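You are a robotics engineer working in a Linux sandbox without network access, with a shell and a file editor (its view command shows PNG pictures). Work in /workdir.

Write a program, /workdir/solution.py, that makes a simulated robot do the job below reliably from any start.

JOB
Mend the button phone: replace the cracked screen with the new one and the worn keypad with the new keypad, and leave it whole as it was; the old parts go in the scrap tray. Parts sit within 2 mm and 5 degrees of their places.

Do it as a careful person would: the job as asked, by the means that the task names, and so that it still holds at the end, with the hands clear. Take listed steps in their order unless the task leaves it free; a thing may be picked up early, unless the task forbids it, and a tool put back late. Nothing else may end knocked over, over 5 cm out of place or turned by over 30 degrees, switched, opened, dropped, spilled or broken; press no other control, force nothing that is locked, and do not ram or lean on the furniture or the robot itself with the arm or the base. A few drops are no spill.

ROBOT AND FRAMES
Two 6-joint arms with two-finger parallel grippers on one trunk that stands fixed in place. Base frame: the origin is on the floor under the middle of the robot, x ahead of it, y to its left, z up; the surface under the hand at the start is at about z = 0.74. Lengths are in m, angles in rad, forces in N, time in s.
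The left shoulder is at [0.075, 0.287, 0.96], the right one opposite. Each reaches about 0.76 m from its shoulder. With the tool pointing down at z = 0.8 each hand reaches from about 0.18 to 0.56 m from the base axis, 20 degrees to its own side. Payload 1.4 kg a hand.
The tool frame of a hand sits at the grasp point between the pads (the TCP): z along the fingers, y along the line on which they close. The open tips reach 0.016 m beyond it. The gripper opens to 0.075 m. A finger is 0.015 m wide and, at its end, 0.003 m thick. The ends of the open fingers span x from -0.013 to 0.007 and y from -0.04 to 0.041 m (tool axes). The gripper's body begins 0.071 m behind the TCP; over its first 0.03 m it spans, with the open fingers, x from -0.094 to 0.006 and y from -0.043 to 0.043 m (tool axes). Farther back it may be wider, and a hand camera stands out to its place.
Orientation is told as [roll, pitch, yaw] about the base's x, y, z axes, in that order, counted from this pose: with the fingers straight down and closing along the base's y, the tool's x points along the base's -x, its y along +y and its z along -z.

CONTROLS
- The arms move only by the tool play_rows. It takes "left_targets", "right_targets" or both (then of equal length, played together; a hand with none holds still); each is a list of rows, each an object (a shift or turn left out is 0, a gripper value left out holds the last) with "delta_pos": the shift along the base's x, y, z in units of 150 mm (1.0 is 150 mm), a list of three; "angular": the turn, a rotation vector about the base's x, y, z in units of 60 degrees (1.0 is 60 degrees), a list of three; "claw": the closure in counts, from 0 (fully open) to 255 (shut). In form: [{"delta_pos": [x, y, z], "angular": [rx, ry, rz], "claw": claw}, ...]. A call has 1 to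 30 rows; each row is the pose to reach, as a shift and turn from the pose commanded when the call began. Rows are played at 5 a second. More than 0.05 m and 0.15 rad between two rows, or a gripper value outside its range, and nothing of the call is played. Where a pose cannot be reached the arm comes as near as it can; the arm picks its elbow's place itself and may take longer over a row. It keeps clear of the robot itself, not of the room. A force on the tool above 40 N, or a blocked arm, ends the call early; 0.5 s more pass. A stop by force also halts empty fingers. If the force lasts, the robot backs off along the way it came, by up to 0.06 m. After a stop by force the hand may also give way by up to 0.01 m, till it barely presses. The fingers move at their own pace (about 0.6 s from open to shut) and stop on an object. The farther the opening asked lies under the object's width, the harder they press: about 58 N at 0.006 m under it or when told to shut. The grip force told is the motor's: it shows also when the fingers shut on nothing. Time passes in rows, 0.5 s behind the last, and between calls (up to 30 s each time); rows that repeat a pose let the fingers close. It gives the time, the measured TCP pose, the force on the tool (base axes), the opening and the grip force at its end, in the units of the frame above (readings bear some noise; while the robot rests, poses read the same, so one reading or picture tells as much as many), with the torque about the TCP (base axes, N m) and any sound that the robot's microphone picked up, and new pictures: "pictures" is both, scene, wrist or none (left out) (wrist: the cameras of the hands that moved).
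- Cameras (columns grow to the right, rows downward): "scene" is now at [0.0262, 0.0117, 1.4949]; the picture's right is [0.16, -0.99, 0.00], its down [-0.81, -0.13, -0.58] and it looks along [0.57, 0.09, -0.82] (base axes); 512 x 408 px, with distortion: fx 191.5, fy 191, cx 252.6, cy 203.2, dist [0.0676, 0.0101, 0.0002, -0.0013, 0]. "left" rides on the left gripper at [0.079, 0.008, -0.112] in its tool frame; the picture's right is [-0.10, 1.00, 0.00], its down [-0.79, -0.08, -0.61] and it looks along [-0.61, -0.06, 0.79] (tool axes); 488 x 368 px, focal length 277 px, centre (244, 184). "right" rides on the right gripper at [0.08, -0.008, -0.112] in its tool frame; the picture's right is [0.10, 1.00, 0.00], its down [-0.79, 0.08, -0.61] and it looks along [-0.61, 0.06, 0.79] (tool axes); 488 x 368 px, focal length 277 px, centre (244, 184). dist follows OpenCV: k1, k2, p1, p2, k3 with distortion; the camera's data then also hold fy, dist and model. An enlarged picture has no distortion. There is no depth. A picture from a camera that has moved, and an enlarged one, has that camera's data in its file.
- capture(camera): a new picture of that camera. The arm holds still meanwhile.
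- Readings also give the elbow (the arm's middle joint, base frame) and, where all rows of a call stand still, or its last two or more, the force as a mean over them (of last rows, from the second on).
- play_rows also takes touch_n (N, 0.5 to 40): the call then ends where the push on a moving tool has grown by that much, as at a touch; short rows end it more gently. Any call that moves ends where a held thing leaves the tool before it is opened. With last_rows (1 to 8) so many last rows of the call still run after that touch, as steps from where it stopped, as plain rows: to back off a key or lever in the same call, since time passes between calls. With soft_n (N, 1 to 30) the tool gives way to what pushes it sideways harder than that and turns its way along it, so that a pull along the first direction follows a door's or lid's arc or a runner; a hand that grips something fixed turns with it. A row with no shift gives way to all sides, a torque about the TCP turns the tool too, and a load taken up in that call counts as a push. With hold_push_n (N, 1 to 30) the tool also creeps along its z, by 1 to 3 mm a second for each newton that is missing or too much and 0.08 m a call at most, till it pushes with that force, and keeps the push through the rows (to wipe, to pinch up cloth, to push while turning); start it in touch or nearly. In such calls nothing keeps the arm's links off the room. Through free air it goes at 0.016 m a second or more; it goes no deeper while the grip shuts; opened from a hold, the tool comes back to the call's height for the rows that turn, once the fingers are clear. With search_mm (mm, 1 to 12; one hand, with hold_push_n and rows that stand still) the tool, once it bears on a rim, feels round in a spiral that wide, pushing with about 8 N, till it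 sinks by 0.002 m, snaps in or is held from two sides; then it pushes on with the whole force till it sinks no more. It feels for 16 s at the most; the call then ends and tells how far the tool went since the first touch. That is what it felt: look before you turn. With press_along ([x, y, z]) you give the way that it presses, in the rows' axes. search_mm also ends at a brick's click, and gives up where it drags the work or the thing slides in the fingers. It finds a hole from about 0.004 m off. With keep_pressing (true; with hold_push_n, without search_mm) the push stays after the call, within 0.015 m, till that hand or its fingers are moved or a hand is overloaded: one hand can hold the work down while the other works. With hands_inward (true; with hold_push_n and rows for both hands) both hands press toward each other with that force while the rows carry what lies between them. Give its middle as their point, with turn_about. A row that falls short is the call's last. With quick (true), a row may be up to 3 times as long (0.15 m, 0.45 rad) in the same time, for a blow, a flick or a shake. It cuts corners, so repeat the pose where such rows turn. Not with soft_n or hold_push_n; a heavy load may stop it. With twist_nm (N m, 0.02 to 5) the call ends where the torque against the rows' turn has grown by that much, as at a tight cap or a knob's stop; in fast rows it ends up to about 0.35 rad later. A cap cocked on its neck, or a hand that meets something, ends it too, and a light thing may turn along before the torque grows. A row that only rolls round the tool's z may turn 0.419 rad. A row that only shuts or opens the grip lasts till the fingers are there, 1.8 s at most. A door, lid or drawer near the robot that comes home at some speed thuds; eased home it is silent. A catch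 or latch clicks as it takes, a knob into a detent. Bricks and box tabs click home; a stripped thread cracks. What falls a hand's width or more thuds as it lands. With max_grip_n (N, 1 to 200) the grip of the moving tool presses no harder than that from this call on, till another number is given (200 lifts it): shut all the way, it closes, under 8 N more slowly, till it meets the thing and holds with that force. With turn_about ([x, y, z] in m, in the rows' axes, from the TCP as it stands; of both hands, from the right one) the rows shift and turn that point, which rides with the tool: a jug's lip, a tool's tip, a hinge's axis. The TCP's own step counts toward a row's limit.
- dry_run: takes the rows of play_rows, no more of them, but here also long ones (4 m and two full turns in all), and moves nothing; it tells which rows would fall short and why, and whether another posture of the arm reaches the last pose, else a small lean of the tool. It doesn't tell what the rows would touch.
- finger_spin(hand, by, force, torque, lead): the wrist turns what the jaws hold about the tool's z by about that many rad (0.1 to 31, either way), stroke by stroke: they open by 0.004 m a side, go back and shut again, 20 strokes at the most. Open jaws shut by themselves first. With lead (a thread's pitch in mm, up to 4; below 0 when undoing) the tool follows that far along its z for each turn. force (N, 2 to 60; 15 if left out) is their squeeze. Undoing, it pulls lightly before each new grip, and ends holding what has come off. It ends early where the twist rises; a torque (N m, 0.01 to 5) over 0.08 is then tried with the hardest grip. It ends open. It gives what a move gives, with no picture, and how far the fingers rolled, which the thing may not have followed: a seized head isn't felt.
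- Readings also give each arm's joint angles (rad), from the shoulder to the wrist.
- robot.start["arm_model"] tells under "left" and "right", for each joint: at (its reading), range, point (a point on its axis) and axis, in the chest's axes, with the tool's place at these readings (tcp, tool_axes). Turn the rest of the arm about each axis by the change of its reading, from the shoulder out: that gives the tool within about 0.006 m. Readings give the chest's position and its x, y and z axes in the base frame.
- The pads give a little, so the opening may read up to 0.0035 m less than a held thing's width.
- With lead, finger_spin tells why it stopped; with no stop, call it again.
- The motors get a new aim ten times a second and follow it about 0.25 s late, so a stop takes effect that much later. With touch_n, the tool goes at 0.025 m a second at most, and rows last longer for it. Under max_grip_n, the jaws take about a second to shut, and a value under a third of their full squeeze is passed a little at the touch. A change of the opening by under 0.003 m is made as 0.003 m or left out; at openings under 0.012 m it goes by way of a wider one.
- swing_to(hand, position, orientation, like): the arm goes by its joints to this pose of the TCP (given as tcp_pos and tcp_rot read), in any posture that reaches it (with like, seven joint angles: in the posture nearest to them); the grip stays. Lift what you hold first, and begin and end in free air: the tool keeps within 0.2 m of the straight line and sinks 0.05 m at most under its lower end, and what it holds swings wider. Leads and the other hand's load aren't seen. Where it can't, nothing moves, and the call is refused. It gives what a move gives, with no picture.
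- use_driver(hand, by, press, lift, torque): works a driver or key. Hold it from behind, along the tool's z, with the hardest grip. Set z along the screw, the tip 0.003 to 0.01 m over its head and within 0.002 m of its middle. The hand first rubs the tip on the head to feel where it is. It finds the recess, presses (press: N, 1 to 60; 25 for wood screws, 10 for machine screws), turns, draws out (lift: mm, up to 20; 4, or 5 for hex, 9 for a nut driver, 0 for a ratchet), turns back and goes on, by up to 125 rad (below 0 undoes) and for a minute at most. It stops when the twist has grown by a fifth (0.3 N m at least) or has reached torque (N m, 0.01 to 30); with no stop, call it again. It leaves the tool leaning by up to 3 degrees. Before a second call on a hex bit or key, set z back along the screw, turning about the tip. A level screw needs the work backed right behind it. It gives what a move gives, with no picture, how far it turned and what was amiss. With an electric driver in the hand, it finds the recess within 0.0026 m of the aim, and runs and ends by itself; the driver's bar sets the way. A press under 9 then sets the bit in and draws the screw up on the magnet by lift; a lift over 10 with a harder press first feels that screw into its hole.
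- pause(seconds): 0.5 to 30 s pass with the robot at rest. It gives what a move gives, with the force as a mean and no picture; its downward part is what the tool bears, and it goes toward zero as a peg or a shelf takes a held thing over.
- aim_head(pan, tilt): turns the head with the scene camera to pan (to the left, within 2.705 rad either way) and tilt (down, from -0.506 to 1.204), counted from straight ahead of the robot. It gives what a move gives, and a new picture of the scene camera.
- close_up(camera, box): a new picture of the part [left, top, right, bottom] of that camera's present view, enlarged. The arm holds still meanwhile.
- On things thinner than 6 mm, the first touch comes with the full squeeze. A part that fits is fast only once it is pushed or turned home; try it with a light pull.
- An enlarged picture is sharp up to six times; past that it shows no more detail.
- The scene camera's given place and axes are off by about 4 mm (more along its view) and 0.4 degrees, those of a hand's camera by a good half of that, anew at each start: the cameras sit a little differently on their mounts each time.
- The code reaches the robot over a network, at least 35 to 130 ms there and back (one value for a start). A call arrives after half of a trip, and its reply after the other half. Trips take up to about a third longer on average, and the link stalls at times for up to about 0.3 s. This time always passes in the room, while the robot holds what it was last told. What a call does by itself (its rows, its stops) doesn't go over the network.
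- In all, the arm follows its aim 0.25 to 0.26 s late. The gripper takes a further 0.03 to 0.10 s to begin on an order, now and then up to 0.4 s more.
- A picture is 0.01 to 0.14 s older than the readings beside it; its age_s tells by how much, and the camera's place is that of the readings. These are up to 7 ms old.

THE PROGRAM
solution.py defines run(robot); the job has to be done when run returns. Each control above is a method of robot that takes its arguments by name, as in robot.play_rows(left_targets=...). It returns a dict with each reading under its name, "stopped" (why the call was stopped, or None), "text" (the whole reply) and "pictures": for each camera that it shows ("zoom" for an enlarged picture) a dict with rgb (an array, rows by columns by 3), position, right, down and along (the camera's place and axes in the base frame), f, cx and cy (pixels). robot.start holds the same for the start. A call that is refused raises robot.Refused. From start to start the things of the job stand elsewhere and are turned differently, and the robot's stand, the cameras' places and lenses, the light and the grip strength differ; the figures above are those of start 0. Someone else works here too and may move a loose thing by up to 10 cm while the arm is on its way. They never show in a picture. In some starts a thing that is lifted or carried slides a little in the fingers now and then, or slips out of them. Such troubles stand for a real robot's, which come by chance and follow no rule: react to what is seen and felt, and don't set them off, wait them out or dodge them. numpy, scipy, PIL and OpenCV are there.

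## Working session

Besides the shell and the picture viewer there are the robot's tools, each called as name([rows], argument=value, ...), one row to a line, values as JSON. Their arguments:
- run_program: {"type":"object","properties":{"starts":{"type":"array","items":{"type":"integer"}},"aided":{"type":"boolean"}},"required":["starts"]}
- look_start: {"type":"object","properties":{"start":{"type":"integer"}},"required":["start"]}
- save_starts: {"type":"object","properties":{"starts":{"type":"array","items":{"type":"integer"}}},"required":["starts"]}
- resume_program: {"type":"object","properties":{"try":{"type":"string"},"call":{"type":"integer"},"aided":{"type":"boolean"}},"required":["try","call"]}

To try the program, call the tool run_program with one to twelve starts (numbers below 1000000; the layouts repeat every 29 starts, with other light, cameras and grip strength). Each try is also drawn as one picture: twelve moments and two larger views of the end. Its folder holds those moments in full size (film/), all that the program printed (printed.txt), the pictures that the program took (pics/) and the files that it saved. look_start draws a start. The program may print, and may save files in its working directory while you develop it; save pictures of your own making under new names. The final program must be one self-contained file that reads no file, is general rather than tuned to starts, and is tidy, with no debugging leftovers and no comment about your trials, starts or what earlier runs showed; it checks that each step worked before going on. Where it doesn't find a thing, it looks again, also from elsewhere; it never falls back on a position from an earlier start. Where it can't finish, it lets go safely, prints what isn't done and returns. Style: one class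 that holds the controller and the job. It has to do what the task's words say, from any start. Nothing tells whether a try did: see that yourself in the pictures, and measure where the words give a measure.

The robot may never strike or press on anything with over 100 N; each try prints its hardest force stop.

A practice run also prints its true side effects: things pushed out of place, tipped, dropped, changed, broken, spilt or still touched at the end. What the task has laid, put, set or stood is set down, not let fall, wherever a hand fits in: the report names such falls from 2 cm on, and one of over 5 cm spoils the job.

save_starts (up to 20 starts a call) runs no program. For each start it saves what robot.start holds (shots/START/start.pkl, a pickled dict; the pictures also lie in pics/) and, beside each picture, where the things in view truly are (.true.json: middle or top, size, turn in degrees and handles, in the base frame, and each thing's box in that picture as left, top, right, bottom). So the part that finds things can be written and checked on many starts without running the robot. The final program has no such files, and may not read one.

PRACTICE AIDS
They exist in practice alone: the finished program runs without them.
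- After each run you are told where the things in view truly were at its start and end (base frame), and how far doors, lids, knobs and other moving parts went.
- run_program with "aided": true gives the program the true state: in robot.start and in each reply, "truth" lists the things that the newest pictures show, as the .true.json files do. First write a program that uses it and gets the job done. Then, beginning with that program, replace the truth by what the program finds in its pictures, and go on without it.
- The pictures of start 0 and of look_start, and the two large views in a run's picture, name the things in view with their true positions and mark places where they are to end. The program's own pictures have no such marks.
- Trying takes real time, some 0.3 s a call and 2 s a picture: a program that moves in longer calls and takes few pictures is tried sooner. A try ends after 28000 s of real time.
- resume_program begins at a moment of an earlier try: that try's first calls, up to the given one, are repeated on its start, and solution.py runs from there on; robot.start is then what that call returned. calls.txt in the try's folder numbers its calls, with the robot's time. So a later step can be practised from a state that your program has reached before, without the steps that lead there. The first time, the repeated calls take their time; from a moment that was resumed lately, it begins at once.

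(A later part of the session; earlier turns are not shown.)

run_program(starts=[7], aided=true)

```text
start 7: the program crashed; ended at 9 s after 21 calls; force stops 0; side effects: none; picture: runs/004_start7/film.png
truly, at the start (base frame, m): new screen middle [0.544, -0.28, 0.756], turned -105.0 degrees; new keypad middle [0.463, -0.259, 0.757], turned -105.0 degrees; front shell middle [0.47, -0.08, 0.77], turned -90.0 degrees; cracked screen middle [0.496, -0.08, 0.769], turned -90.0 degrees; worn keypad middle [0.444, -0.08, 0.77], turned -90.0 degrees; mend scrap top [0.475, 0.12, 0.744], turned -90.0 degrees; scrap tray middle [0.475, 0.12, 0.752], turned -90.0 degrees; press plate middle [0.445, -0.492, 0.756], turned -90.0 degrees; press base middle [0.445, -0.7, 0.767], turned -90.0 degrees; thumb nut middle [0.547, -0.475, 0.747], turned 0.0 degrees; thumb nut middle [0.547, -0.53, 0.747], turned 0.0 degrees; thumb nut middle [0.547, -0.42, 0.747], turned 0.0 degrees; thumb nut middle [0.547, -0.585, 0.747], turned 0.0 degrees
truly, at the end (base frame, m): new screen middle [0.544, -0.28, 0.756], turned -105.0 degrees; new keypad middle [0.463, -0.259, 0.757], turned -105.0 degrees; front shell middle [0.47, -0.08, 0.77], turned -90.0 degrees; cracked screen middle [0.496, -0.08, 0.769], turned -90.0 degrees; worn keypad middle [0.444, -0.08, 0.77], turned -90.0 degrees; mend scrap top [0.475, 0.12, 0.744], turned -90.0 degrees; small parts mat middle [0.504, -0.269, 0.746], turned -105.0 degrees; thumb nut middle [0.547, -0.42, 0.747], turned 0.0 degrees; press plate middle [0.445, -0.492, 0.756], turned -90.0 degrees; scrap tray middle [0.475, 0.12, 0.752], turned -90.0 degrees; leaflet middle [0.771, -0.18, 0.873], turned -97.0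 degrees
int angles: [0.613, 0.394, 0.0, 1.405, 1.333, 1.562, 0.611]
left_elbow: [0.159, 0.2302, 1.2039]
right_tcp_pos: [0.4704, -0.1413, 0.8153]
right_tcp_rot: [0.011, -0.59, 1.561]
right_wrist_force: [1.6, 0.2, -0.1]
right_ft_torque: [-0.02, 0.04, -0.04]
right_width: 0.0749
right_finger_force: 0.2
right_joint angles: [0.244, 0.686, 0.0, 1.59, 0.71, 1.0, -1.274]
right_elbow: [0.2419, -0.2548, 1.164]
chest position: [0.0001, -0.0, 0.9601]
chest axes: [[1.0, -0.0001, 0.0], [0.0001, 1.0, 0.0], [0.0, 0.0, 1.0]]
head pan, tilt: [-0.155, 1.014]
{'position': array([ 0.4778, -0.2693,  0.8633]), 'right': array([-0.9961, -0.0754, -0.0451]), 'down': array([-0.0667,  0.3135,  0.9472]), 'along': array([-0.0572,  0.9466, -0.3174]), 'f': 538.8, 'cx': 251.8, 'cy': 259.0, 'age_s': 0.038, 'rgb': (368, 488, 3)}
1.95 times; it has an f, cx and cy of its own
dict_keys(['stopped', 'text', '1.95 times; it has an f, cx and cy of its own', 'truth', 'pictures'])
t: 8.2
left_tcp_pos: [0.3223, 0.0825, 0.9658]
left_tcp_rot: [-0.012, -0.002, -0.004]
left_wrist_force: [-0.8, -0.3, -0.3]
left_ft_torque: [0.01, 0.06, 0.04]
left_width: 0.0749
left_finger_force: 0.0
left_joint angles: [0.613, 0.394, 0.0, 1.405, 1.333, 1.562, 0.611]
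left_elbow: [0.159, 0.2302, 1.2039]
right_tcp_pos: [0.5024, -0.2682, 0.8712]
right_tcp_rot: [-0.002, 0.0, 1.307]
right_wrist_force: [-3.2, -0.9, -1.4]
right_ft_torque: [0.03, -0.02, 0.0]
right_width: 0.0749
right_finger_force: 0.0
right_joint angles: [0.162, 0.799, 0.0, 1.14, 1.201, 1.573, -1.145]
right_elbow: [0.267, -0.266, 1.1441]
chest position: [0.0001, -0.0, 0.9601]
chest axes: [[1.0, 0.0, 0.0], [0.0, 1.0, 0.0], [0.0, 0.0, 1.0]]
head pan, tilt: [-0.155, 1.014]
Traceback (most recent call last):
  File "solution.py", line 36, in run
    look([c[0],c[1],0.87],[0,0,1.3],c,250)
    ~~~~^^^^^^^^^^^^^^^^^^^^^^^^^^^^^^^^^^
  File "solution.py", line 28, in look
    zoom('right',p,X,w)
    ~~~~^^^^^^^^^^^^^^^
  File "solution.py", line 16, in zoom
    r=robot.close_up(camera=cam,box=[int(u-w/2),int(v-h/2),int(u+w/2),int(v+h/2)])
Refused: -3 is not a number from 0 to 368
```

```bash
cd /workdir; ls runs/004_start7 runs/004_start7/*/; cat runs/004_start7/calls.txt; cat > mont.py <<'EOF'
import sys,cv2,numpy as np,os
out=sys.argv[1]; cols=int(sys.argv[2]); sc=float(sys.argv[3]); fs=sys.argv[4:]
ims=[]
for f in fs:
    i=cv2.imread(f); i=cv2.resize(i,None,fx=sc,fy=sc,interpolation=cv2.INTER_CUBIC if sc>=1 else cv2.INTER_AREA)
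    cv2.putText(i,os.path.basename(f),(4,14),0,0.45,(0,255,255),1); ims.append(i)
H=max(i.shape[0] for i in ims);W=max(i.shape[1] for i in ims)
rows=(len(ims)+cols-1)//cols
m=np.zeros((rows*H,cols*W,3),np.uint8)
for k,i in enumerate(ims): m[k//cols*H:k//cols*H+i.shape[0],k%cols*W:k%cols*W+i.shape[1]]=i
cv2.imwrite(out,m)
EOF
python3 mont.py v/a.png 2 1.7 $(ls runs/004_start7/pics/*zoom*.png | head -4)
```

```text
runs/004_start7:
calls.txt
film
film.png
pics
printed.txt
solution.py

runs/004_start7/film/:
00_0s.png
01_0s.png
02_0s.png
03_5s.png
04_5s.png
05_5s.png
06_5s.png
07_5s.png
08_5s.png
09_9s.png
10_9s.png
11_9s.png

runs/004_start7/pics/:
000_left.json
000_left.png
000_right.json
000_right.png
000_scene.json
000_scene.png
001_zoom.json
001_zoom.png
002_zoom.json
002_zoom.png
003_zoom.json
003_zoom.png
004_zoom.json
004_zoom.png
005_zoom.json
005_zoom.png
007_right.json
007_right.png
008_zoom.json
008_zoom.png
011_right.json
011_right.png
012_zoom.json
012_zoom.png
015_right.json
015_right.png
016_zoom.json
016_zoom.png
018_right.json
018_right.png
019_zoom.json
019_zoom.png
021_right.json
021_right.png
1 0.1 s close_up
2 0.2 s close_up
3 0.3 s close_up
4 0.5 s close_up
5 0.6 s close_up
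6 2.1 s swing_to
7 2.2 s capture
8 2.4 s close_up
9 3.7 s swing_to
10 3.9 s capture
11 4.0 s close_up
12 5.3 s swing_to
13 5.5 s capture
14 5.6 s close_up
15 6.8 s swing_to
16 6.9 s capture
17 7.1 s close_up
18 8.2 s swing_to
19 8.3 s capture
```

View /workdir/v/a.png

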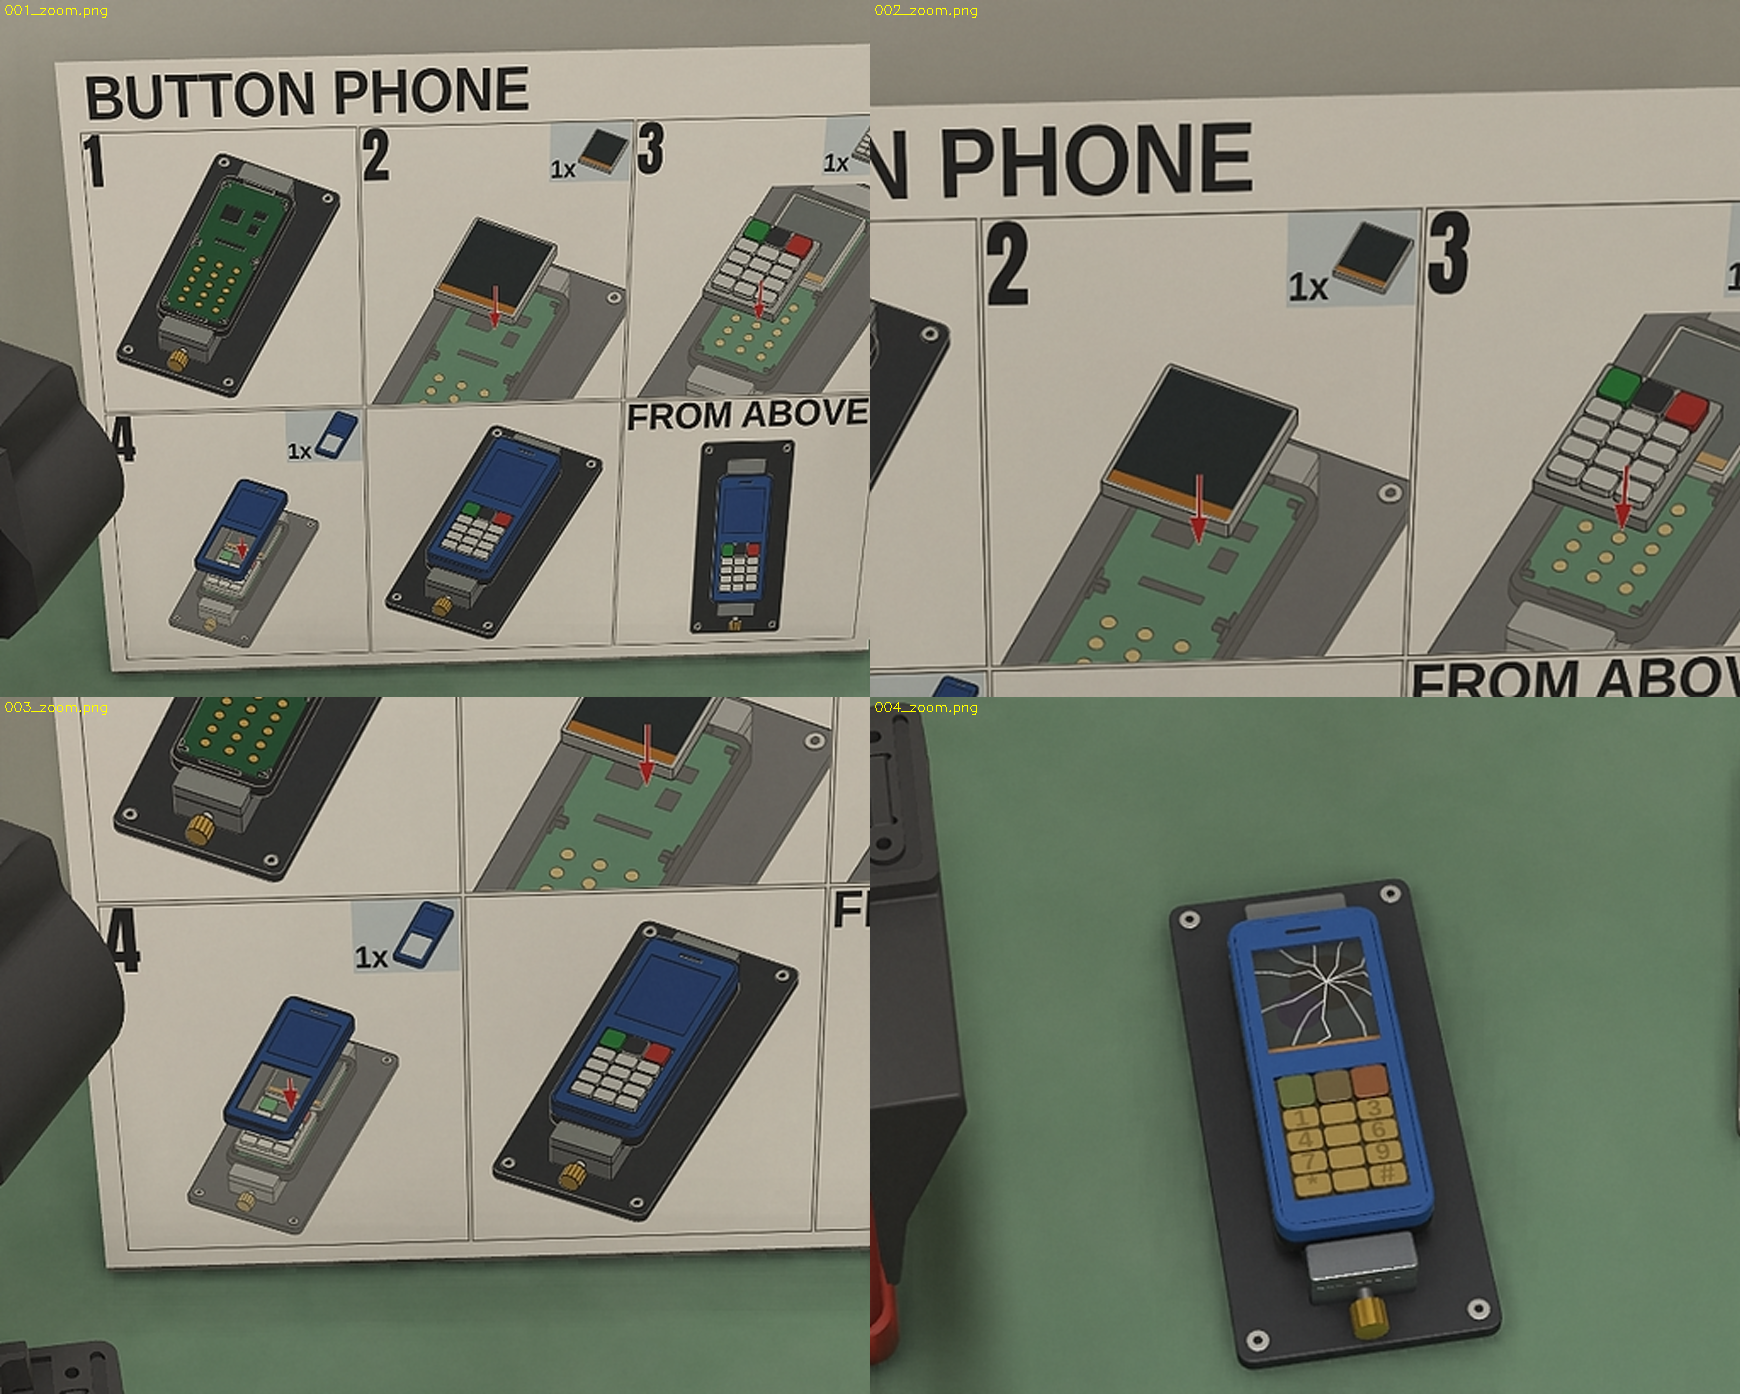

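```bash
cd /workdir; python3 mont.py v/a.png 2 1.7 $(ls runs/004_start7/pics/*zoom*.png | tail -5); python3 mont.py v/b.png 2 1.7 $(ls runs/004_start7/pics/*right*.png | tail -5); cat runs/004_start7/printed.txt | grep -v left_ | head -120
```

```text
[{'name': 'new screen', 'centre': [0.544, -0.28, 0.756], 'size': [0.041, 0.046, 0.005], 'yaw': -105.0, 'tilt': 0, 'foot_top_z': [0.753, 0.758]}, {'name': 'new keypad', 'centre': [0.463, -0.259, 0.757], 'size': [0.041, 0.05, 0.009], 'yaw': -105.0, 'tilt': 0, 'foot_top_z': [0.753, 0.762]}, {'name': 'front shell', 'centre': [0.47, -0.08, 0.77], 'size': [0.05, 0.118, 0.008], 'yaw': -90.0, 'tilt': 0, 'foot_top_z': [0.766, 0.774]}, {'name': 'cracked screen', 'centre': [0.496, -0.08, 0.769], 'size': [0.041, 0.046, 0.005], 'yaw': -90.0, 'tilt': 0, 'foot_top_z': [0.766, 0.771]}, {'name': 'worn keypad', 'centre': [0.444, -0.08, 0.77], 'size': [0.041, 0.05, 0.009], 'yaw': -90.0, 'tilt': 0, 'foot_top_z': [0.766, 0.775]}, {'name': 'mend scrap', 'top': [0.475, 0.12, 0.744], 'size': [0.104, 0.144], 'yaw': -90.0}, {'name': 'scrap tray', 'centre': [0.475, 0.12, 0.752], 'size': [0.11, 0.15, 0.024], 'yaw': -90.0, 'tilt': 0, 'foot_top_z': [0.74, 0.764]}, {'name': 'press plate', 'centre': [0.445, -0.492, 0.756], 'size': [0.172, 0.112, 0.032], 'yaw': -90.0, 'tilt': 0, 'foot_top_z': [0.74, 0.772]}, {'name': 'press base', 'centre': [0.445, -0.7, 0.767], 'size': [0.18, 0.112, 0.053], 'yaw': -90.0, 'tilt': 0, 'foot_top_z': [0.74, 0.793]}, {'name': 'thumb nut', 'centre': [0.547, -0.475, 0.747], 'size': [0.025, 0.025, 0.015], 'yaw': 0.0, 'tilt': 0, 'foot_top_z': [0.74, 0.755]}, {'name': 'thumb nut', 'centre': [0.547, -0.53, 0.747], 'size': [0.025, 0.025, 0.015], 'yaw': 0.0, 'tilt': 0, 'foot_top_z': [0.74, 0.755]}, {'name': 'thumb nut', 'centre': [0.547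, -0.42, 0.747], 'size': [0.025, 0.025, 0.015], 'yaw': 0.0, 'tilt': 0, 'foot_top_z': [0.74, 0.755]}, {'name': 'thumb nut', 'centre': [0.547, -0.585, 0.747], 'size': [0.025, 0.025, 0.015], 'yaw': 0.0, 'tilt': 0, 'foot_top_z': [0.74, 0.755]}]
{'position': array([ 0.0227, -0.0107,  1.4907]), 'right': array([-0.1539, -0.9881,  0.    ]), 'down': array([-0.8389,  0.1307, -0.5283]), 'along': array([ 0.5221, -0.0813, -0.849 ]), 'f': 1566.7, 'cx': 259.6, 'cy': 212.3, 'age_s': 0.045, 'rgb': (410, 512, 3)}
6.39 times; it has an f, cx and cy of its own
dict_keys(['stopped', 'text', '6.39 times; it has an f, cx and cy of its own', 'truth', 'pictures'])
{'position': array([ 0.0227, -0.0107,  1.4907]), 'right': array([-0.1539, -0.9881,  0.    ]), 'down': array([-0.8389,  0.1307, -0.5283]), 'along': array([ 0.5221, -0.0813, -0.849 ]), 'f': 1566.7, 'cx': -57.3, 'cy': 231.5, 'age_s': 0.019, 'rgb': (410, 512, 3)}
6.39 times; it has an f, cx and cy of its own
dict_keys(['stopped', 'text', '6.39 times; it has an f, cx and cy of its own', 'truth', 'pictures'])
t: 2.1
right_tcp_pos: [0.3996, -0.2, 0.9022]
right_tcp_rot: [0.005, -0.007, 0.011]
right_wrist_force: [-0.6, -0.6, 0.1]
right_ft_torque: [0.0, -0.02, 0.01]
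right_width: 0.0749
right_finger_force: 0.0
right_joint angles: [0.255, 0.503, 0.0, 1.503, 1.129, 1.567, 0.244]
right_elbow: [0.202, -0.2631, 1.191]
chest position: [0.0001, 0.0001, 0.9601]
chest axes: [[1.0, 0.0002, 0.0], [-0.0002, 1.0, 0.0], [0.0, 0.0, 1.0]]
head pan, tilt: [-0.155, 1.014]
{'position': array([ 0.3194, -0.208 ,  1.0132]), 'right': array([-0.1066,  0.9943,  0.0064]), 'down': array([0.7825, 0.0799, 0.6175]), 'along': array([ 0.6135,  0.0708, -0.7865]), 'f': 674.4, 'cx': 404.8, 'cy': 302.2, 'age_s': 0.016, 'rgb': (368, 488, 3)}
2.44 times; it has an f, cx and cy of its own
dict_keys(['stopped', 'text', '2.44 times; it has an f, cx and cy of its own', 'truth', 'pictures'])
refused it found no way there; nothing moved
t: 3.7
right_tcp_pos: [0.4712, -0.0791, 0.8042]
right_tcp_rot: [0.01, -0.007, 0.009]
right_wrist_force: [-3.0, -2.0, -1.0]
right_ft_torque: [0.02, 0.0, -0.01]
right_width: 0.0749
right_finger_force: 0.1
right_joint angles: [0.45, 1.089, 0.0, 0.869, 1.171, 1.564, 0.442]
right_elbow: [0.289, -0.1893, 1.0821]
chest position: [0.0001, -0.0, 0.9601]
chest axes: [[1.0, 0.0001, 0.0], [-0.0001, 1.0, 0.0], [0.0, 0.0, 1.0]]
head pan, tilt: [-0.155, 1.014]
{'position': array([ 0.3912, -0.0882,  0.9154]), 'right': array([-0.1048,  0.9945,  0.0116]), 'down': array([0.7817, 0.0752, 0.6191]), 'along': array([ 0.6147,  0.074 , -0.7852]), 'f': 674.4, 'cx': 251.3, 'cy': 299.8, 'age_s': 0.04, 'rgb': (368, 488, 3)}
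2.44 times; it has an f, cx and cy of its own
dict_keys(['stopped', 'text', '2.44 times; it has an f, cx and cy of its own', 'truth', 'pictures'])
t: 5.3
right_tcp_pos: [0.4698, -0.0812, 0.8153]
right_tcp_rot: [0.009, 0.007, 1.566]
right_wrist_force: [0.2, -0.2, -0.6]
right_ft_torque: [-0.01, -0.01, -0.03]
right_width: 0.0749
right_finger_force: 0.0
right_joint angles: [0.571, 0.998, 0.0, 1.004, 1.152, 1.571, -0.997]
right_elbow: [0.264, -0.169, 1.1031]
chest position: [0.0001, -0.0, 0.9601]
chest axes: [[1.0, 0.0, 0.0], [0.0, 1.0, 0.0], [0.0, 0.0, 1.0]]
head pan, tilt: [-0.155, 1.014]
{'position': array([ 0.4782, -0.1593,  0.9269]), 'right': array([-0.9958, -0.0915,  0.0089]), 'down': array([-0.0672,  0.7904,  0.6089]), 'along': array([-0.0628,  0.6057, -0.7932]), 'f': 450.2, 'cx': 245.6, 'cy': 268.6, 'age_s': 0.021, 'rgb': (368, 488, 3)}
1.63 times; it has an f, cx and cy of its own
dict_keys(['stopped', 'text', '1.63 times; it has an f, cx and cy of its own', 'truth', 'pictures'])
t: 6.8
right_tcp_pos: [0.4704, -0.1413, 0.8153]
right_tcp_rot: [0.011, -0.59, 1.561]
right_wrist_force: [1.6, 0.2, -0.1]
right_ft_torque: [-0.02, 0.04, -0.04]
right_width: 0.0749
right_finger_force: 0.2
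right_joint angles: [0.244, 0.686, 0.0, 1.59, 0.71, 1.0, -1.274]
right_elbow: [0.2419, -0.2548, 1.164]
chest position: [0.0001, -0.0, 0.9601]
chest axes: [[1.0, -0.0001, 0.0], [0.0001, 1.0, 0.0], [0.0, 0.0, 1.0]]
head pan, tilt: [-0.155, 1.014]
{'position': array([ 0.4778, -0.2693,  0.8633]), 'right': array([-0.9961, -0.0754, -0.0451]), 'down': array([-0.0667,  0.3135,  0.9472]), 'along': array([-0.0572,  0.9466, -0.3174]), 'f': 538.8, 'cx': 251.8, 'cy': 259.0, 'age_s': 0.038, 'rgb': (368, 488, 3)}
1.95 times; it has an f, cx and cy of its own
dict_keys(['stopped', 'text', '1.95 times; it has an f, cx and cy of its own', 'truth', 'pictures'])
t: 8.2
right_tcp_pos: [0.5024, -0.2682, 0.8712]
right_tcp_rot: [-0.002, 0.0, 1.307]
right_wrist_force: [-3.2, -0.9, -1.4]
right_ft_torque: [0.03, -0.02, 0.0]
right_width: 0.0749
right_finger_force: 0.0
right_joint angles: [0.162, 0.799, 0.0, 1.14, 1.201, 1.573, -1.145]
right_elbow: [0.267, -0.266, 1.1441]
chest position: [0.0001, -0.0, 0.9601]
chest axes: [[1.0, 0.0, 0.0], [0.0, 1.0, 0.0], [0.0, 0.0, 1.0]]
head pan, tilt: [-0.155, 1.014]
Traceback (most recent call last):
  File "solution.py", line 36, in run
    look([c[0],c[1],0.87],[0,0,1.3],c,250)
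    ~~~~^^^^^^^^^^^^^^^^^^^^^^^^^^^^^^^^^^
  File "solution.py", line 28, in look
    zoom('right',p,X,w)
    ~~~~^^^^^^^^^^^^^^^
  File "solution.py", line 16, in zoom
    r=robot.close_up(camera=cam,box=[int(u-w/2),int(v-h/2),int(u+w/2),int(v+h/2)])
Refused: -3 is not a number from 0 to 368
```

View /workdir/v/a.png

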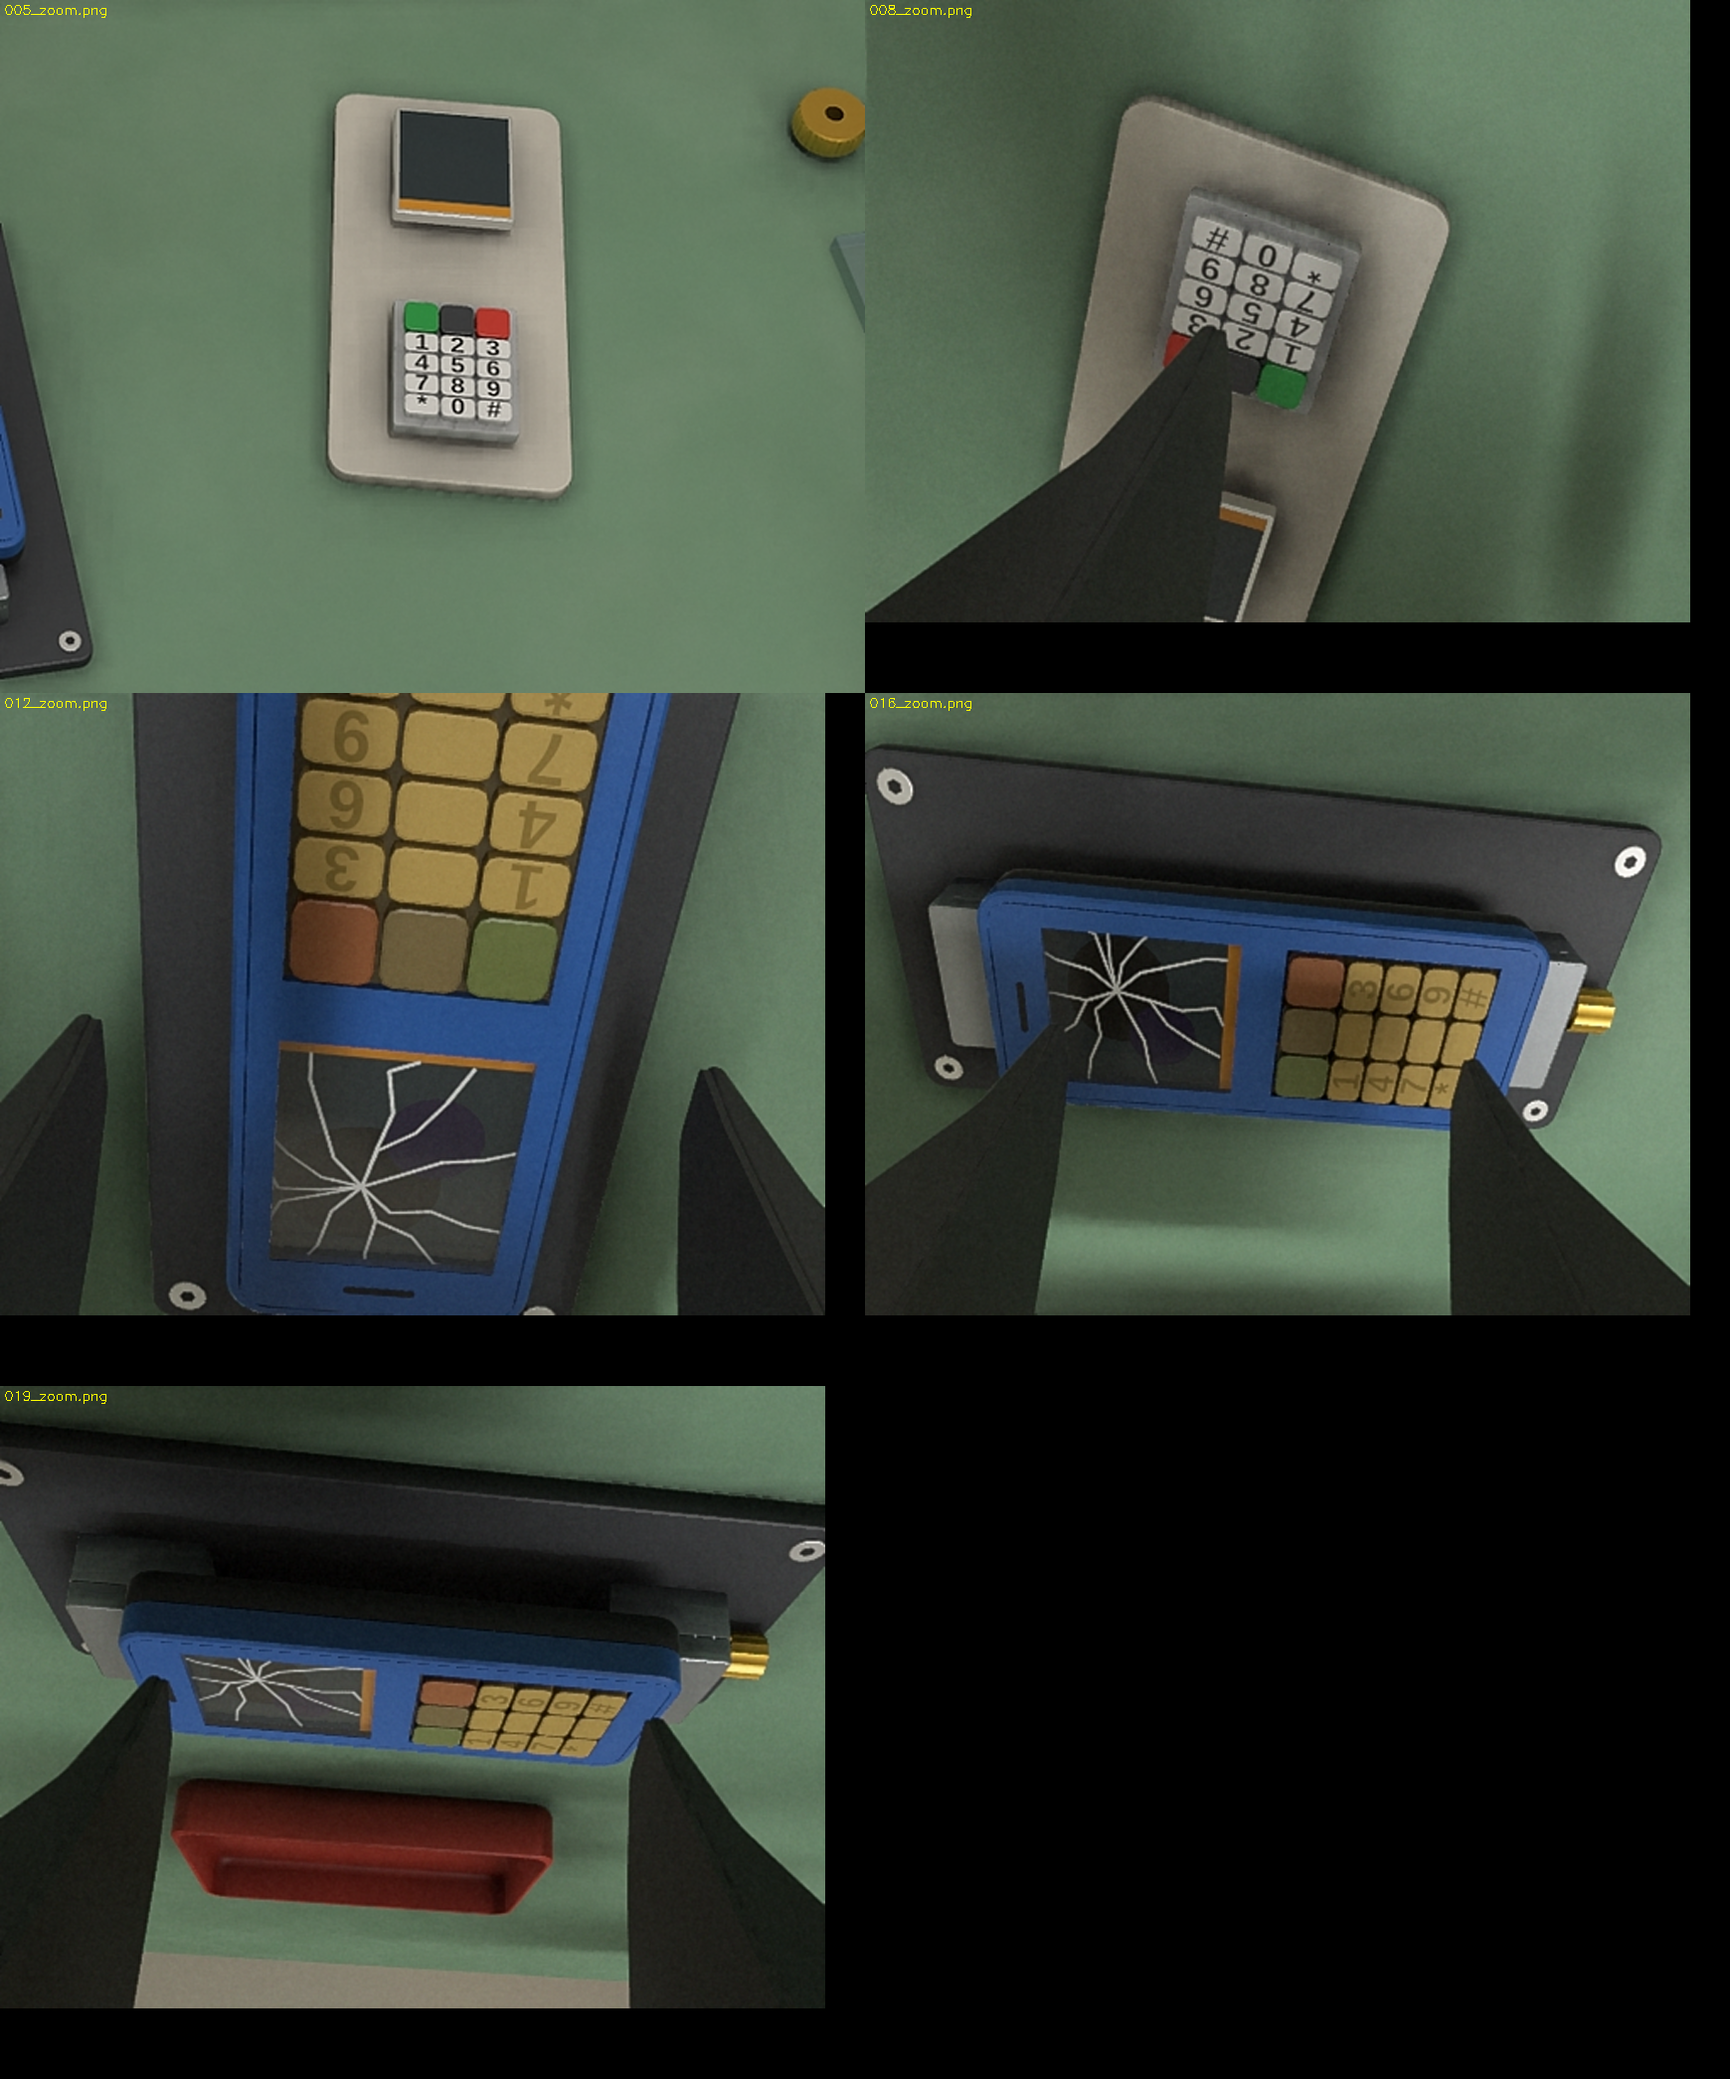

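View /workdir/v/b.png

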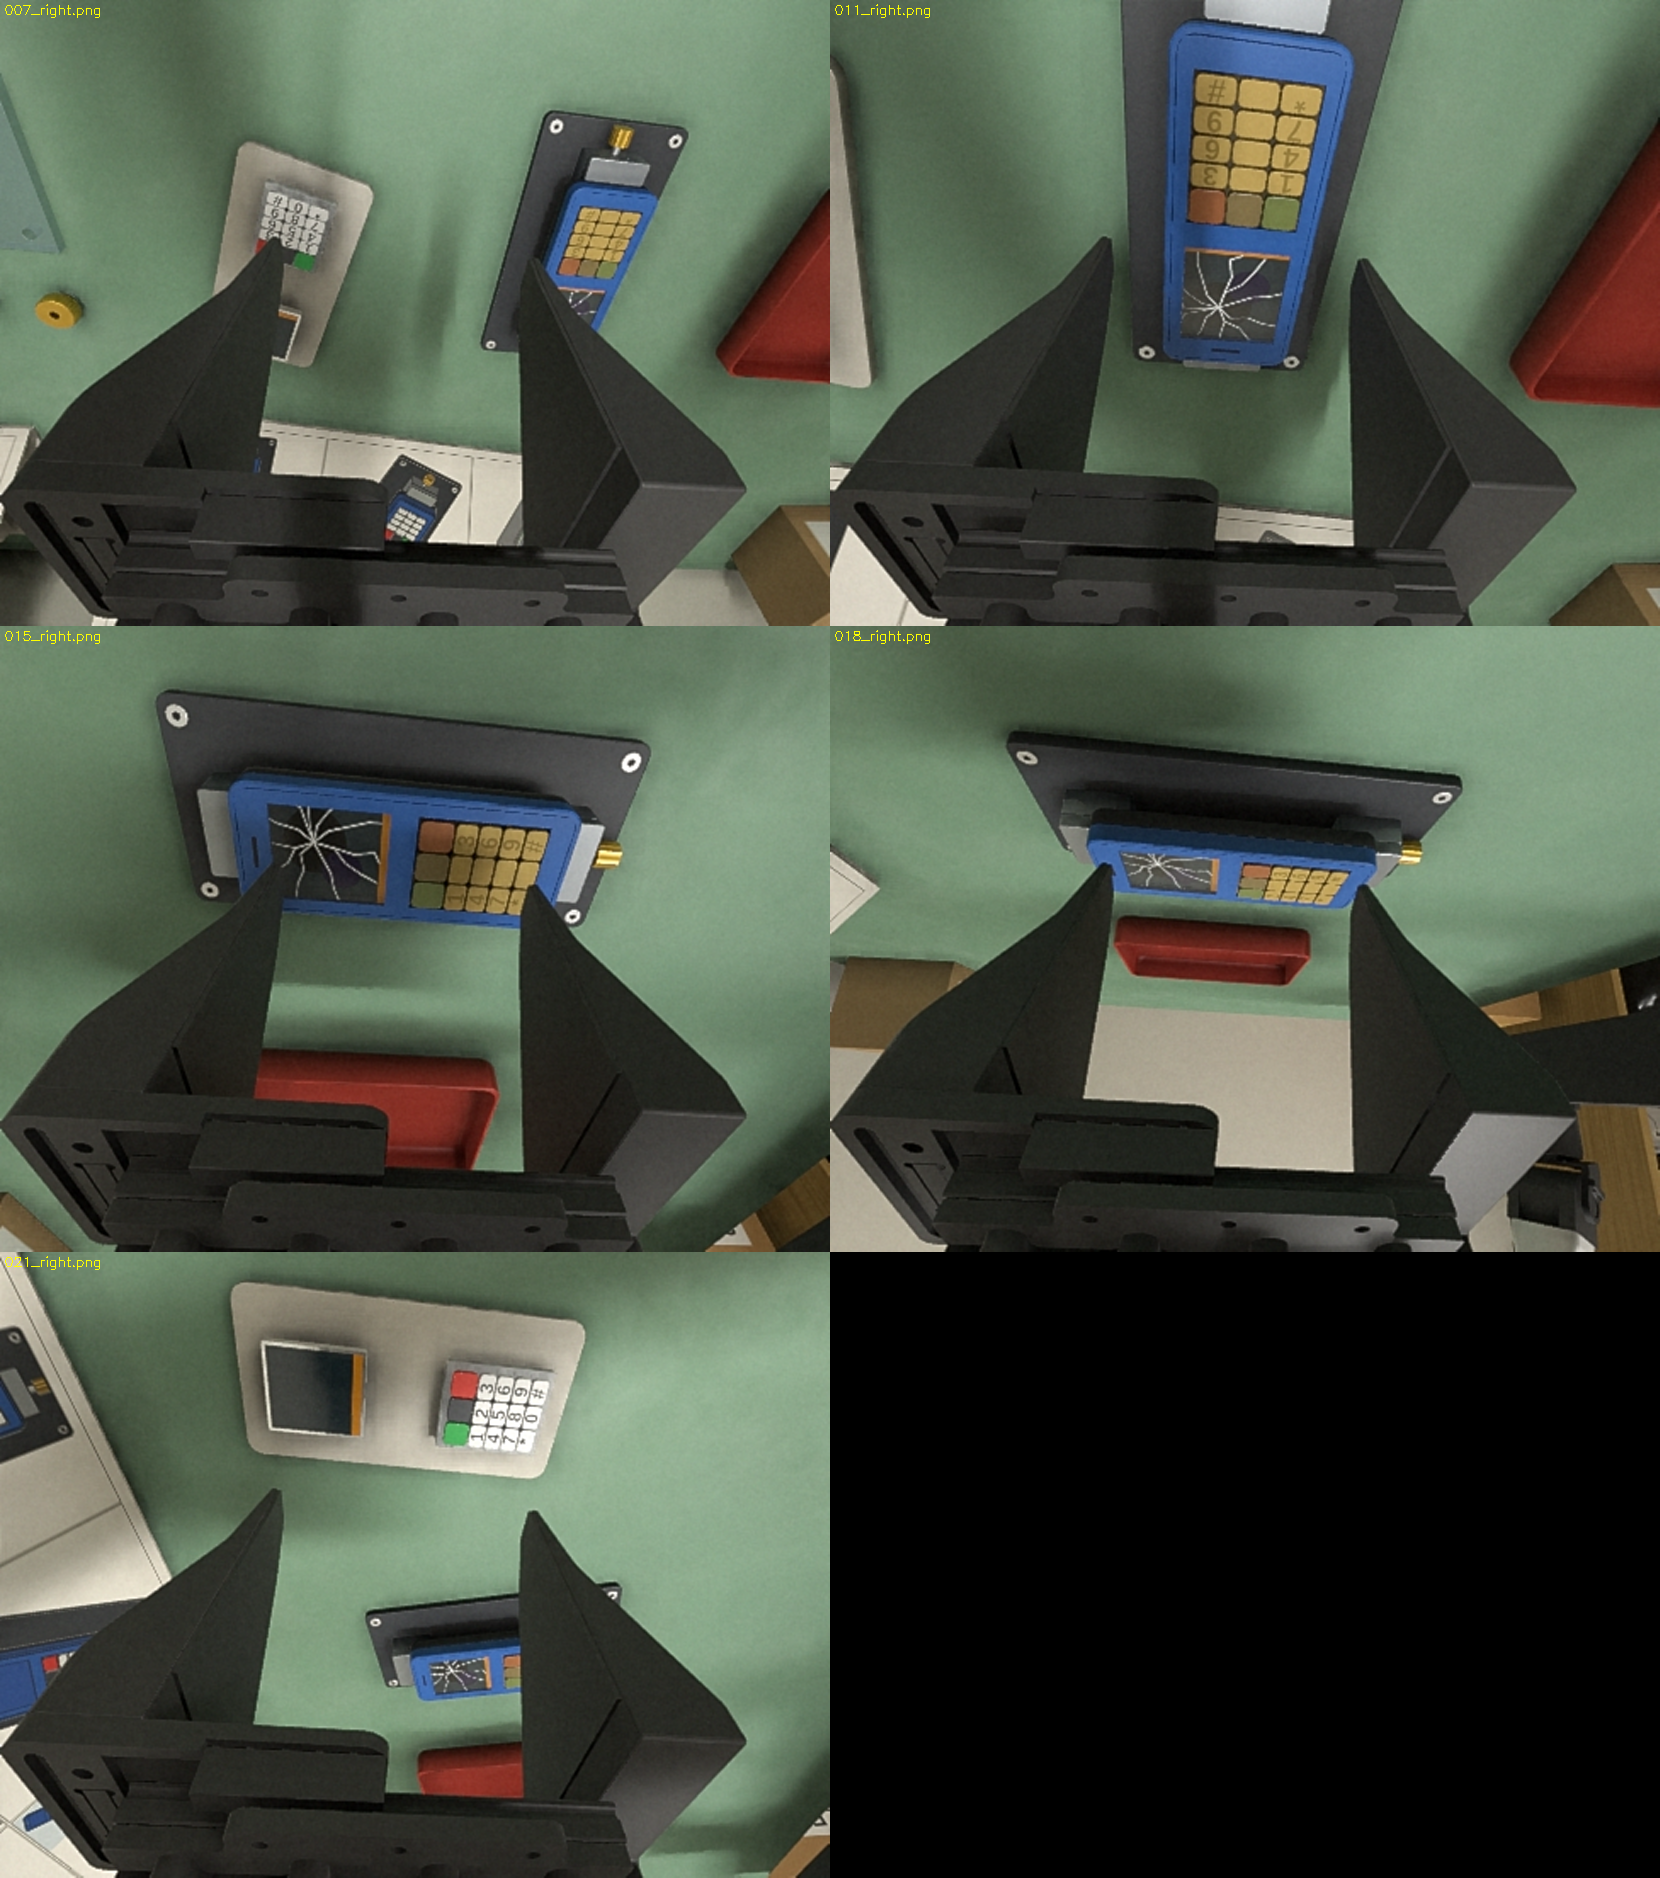

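```bash
cd /workdir; cat > dev.py <<'EOF'
import numpy as np, cv2, json, pickle, glob
def load(f):
    p={k:(np.array(v) if isinstance(v,list) else v) for k,v in json.load(open(f.replace('.png','.json'))).items()}
    p['rgb']=cv2.imread(f)[...,::-1].copy(); return p
def proj(p,X):
    d=X-p['position']; z=d@p['along']
    x=d@p['right']/z; y=d@p['down']/z
    if 'dist' in p:
        k=p['dist']; r=x*x+y*y; s=1+k[0]*r+k[1]*r*r; x=x*s;y=y*s
    return np.stack([p['cx']+p['f']*x,p['cy']+p.get('fy',p['f'])*y],-1)
def grid(im,x0,x1,y0,y1,s,step=10):
    im=im.copy()
    for x in range(int(np.ceil(x0/step))*step,int(x1)+1,step):
        u=int((x-x0)*s); cv2.putText(im,str(x),(u-10,12),0,0.4,(255,255,0),1)
        for y in range(int(np.ceil(y0/step))*step,int(y1)+1,step):
            cv2.drawMarker(im,(u,int((y1-y)*s)),(255,0,255),cv2.MARKER_CROSS,6)
    for y in range(int(np.ceil(y0/step))*step,int(y1)+1,step):
        cv2.putText(im,str(y),(0,int((y1-y)*s)+4),0,0.4,(255,255,0),1)
    return im
EOF
python3 - <<'EOF'
from dev import *
def ortho(p,c,yaw,z,x0,x1,y0,y1,s):
    x,y=np.meshgrid(np.arange(x0,x1,1/s),np.arange(y1,y0,-1/s))
    X=np.stack([c[0]+(x*np.cos(yaw)-y*np.sin(yaw))/1e3,c[1]+(x*np.sin(yaw)+y*np.cos(yaw))/1e3,x*0+z],-1)
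    uv=(proj(p,X)-.5).astype('f4'); return grid(cv2.remap(p['rgb'],uv[...,0],uv[...,1],cv2.INTER_CUBIC),x0,x1,y0,y1,s)
p=load('runs/004_start7/pics/004_zoom.png');q=load('runs/004_start7/pics/005_zoom.png')
a=ortho(p,[.47,-.08],0,.774,-100,100,-45,45,6)
b=ortho(q,[.5035,-.2695],np.radians(-15),.76,-100,100,-45,45,6)
cv2.imwrite('v/a.png',np.vstack([a,b])[...,::-1])
for s in range(29):
    d=pickle.load(open(f'shots/{s}/start.pkl','rb'))
    print(s,[(c,p['f'],p.get('model'),p['rgb'].shape[:2]) for c,p in d['pictures'].items()])
EOF
```

```text
0 [('scene', 191.5, 'radial', (408, 512)), ('right', 276.7, None, (368, 488)), ('left', 276.7, None, (368, 488))]
1 [('scene', 235.2, 'radial', (408, 512)), ('right', 276.7, None, (368, 488)), ('left', 276.7, None, (368, 488))]
2 [('scene', 189.7, 'radial', (408, 512)), ('right', 276.7, None, (368, 488)), ('left', 276.7, None, (368, 488))]
3 [('scene', 190.8, 'radial', (408, 512)), ('right', 276.7, None, (368, 488)), ('left', 276.7, None, (368, 488))]
4 [('scene', 214.4, 'radial', (408, 512)), ('right', 276.7, None, (368, 488)), ('left', 276.7, None, (368, 488))]
5 [('scene', 241.2, 'radial', (408, 512)), ('right', 276.7, None, (368, 488)), ('left', 276.7, None, (368, 488))]
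6 [('scene', 177.9, 'radial', (408, 512)), ('right', 276.7, None, (368, 488)), ('left', 276.7, None, (368, 488))]
7 [('scene', 245.3, 'radial', (408, 512)), ('right', 276.7, None, (368, 488)), ('left', 276.7, None, (368, 488))]
8 [('scene', 190.5, 'radial', (408, 512)), ('right', 276.7, None, (368, 488)), ('left', 276.7, None, (368, 488))]
9 [('scene', 246.5, 'radial', (408, 512)), ('right', 276.7, None, (368, 488)), ('left', 276.7, None, (368, 488))]
10 [('scene', 239.8, 'radial', (408, 512)), ('right', 276.7, None, (368, 488)), ('left', 276.7, None, (368, 488))]
11 [('scene', 193.6, 'radial', (408, 512)), ('right', 276.7, None, (368, 488)), ('left', 276.7, None, (368, 488))]
12 [('scene', 206.1, 'radial', (408, 512)), ('right', 276.7, None, (368, 488)), ('left', 276.7, None, (368, 488))]
13 [('scene', 236.2, 'radial', (408, 512)), ('right', 276.7, None, (368, 488)), ('left', 276.7, None, (368, 488))]
14 [('scene', 234.7, 'radial', (408, 512)), ('right', 276.7, None, (368, 488)), ('left', 276.7, None, (368, 488))]
15 [('scene', 227.3, 'radial', (408, 512)), ('right', 276.7, None, (368, 488)), ('left', 276.7, None, (368, 488))]
16 [('scene', 180.2, 'radial', (408, 512)), ('right', 276.7, None, (368, 488)), ('left', 276.7, None, (368, 488))]
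17 [('scene', 202.2, 'radial', (408, 512)), ('right', 276.7, None, (368, 488)), ('left', 276.7, None, (368, 488))]
18 [('scene', 217.8, 'radial', (408, 512)), ('right', 276.7, None, (368, 488)), ('left', 276.7, None, (368, 488))]
19 [('scene', 223.5, 'radial', (408, 512)), ('right', 276.7, None, (368, 488)), ('left', 276.7, None, (368, 488))]
20 [('scene', 180.5, 'radial', (408, 512)), ('right', 276.7, None, (368, 488)), ('left', 276.7, None, (368, 488))]
21 [('scene', 183.9, 'radial', (408, 512)), ('right', 276.7, None, (368, 488)), ('left', 276.7, None, (368, 488))]
22 [('scene', 206.3, 'radial', (408, 512)), ('right', 276.7, None, (368, 488)), ('left', 276.7, None, (368, 488))]
23 [('scene', 185.3, 'radial', (408, 512)), ('right', 276.7, None, (368, 488)), ('left', 276.7, None, (368, 488))]
24 [('scene', 237.1, 'radial', (408, 512)), ('right', 276.7, None, (368, 488)), ('left', 276.7, None, (368, 488))]
25 [('scene', 205.6, 'radial', (408, 512)), ('right', 276.7, None, (368, 488)), ('left', 276.7, None, (368, 488))]
26 [('scene', 254.8, 'radial', (408, 512)), ('right', 276.7, None, (368, 488)), ('left', 276.7, None, (368, 488))]
27 [('scene', 178.5, 'radial', (408, 512)), ('right', 276.7, None, (368, 488)), ('left', 276.7, None, (368, 488))]
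28 [('scene', 180.4, 'radial', (408, 512)), ('right', 276.7, None, (368, 488)), ('left', 276.7, None, (368, 488))]
```

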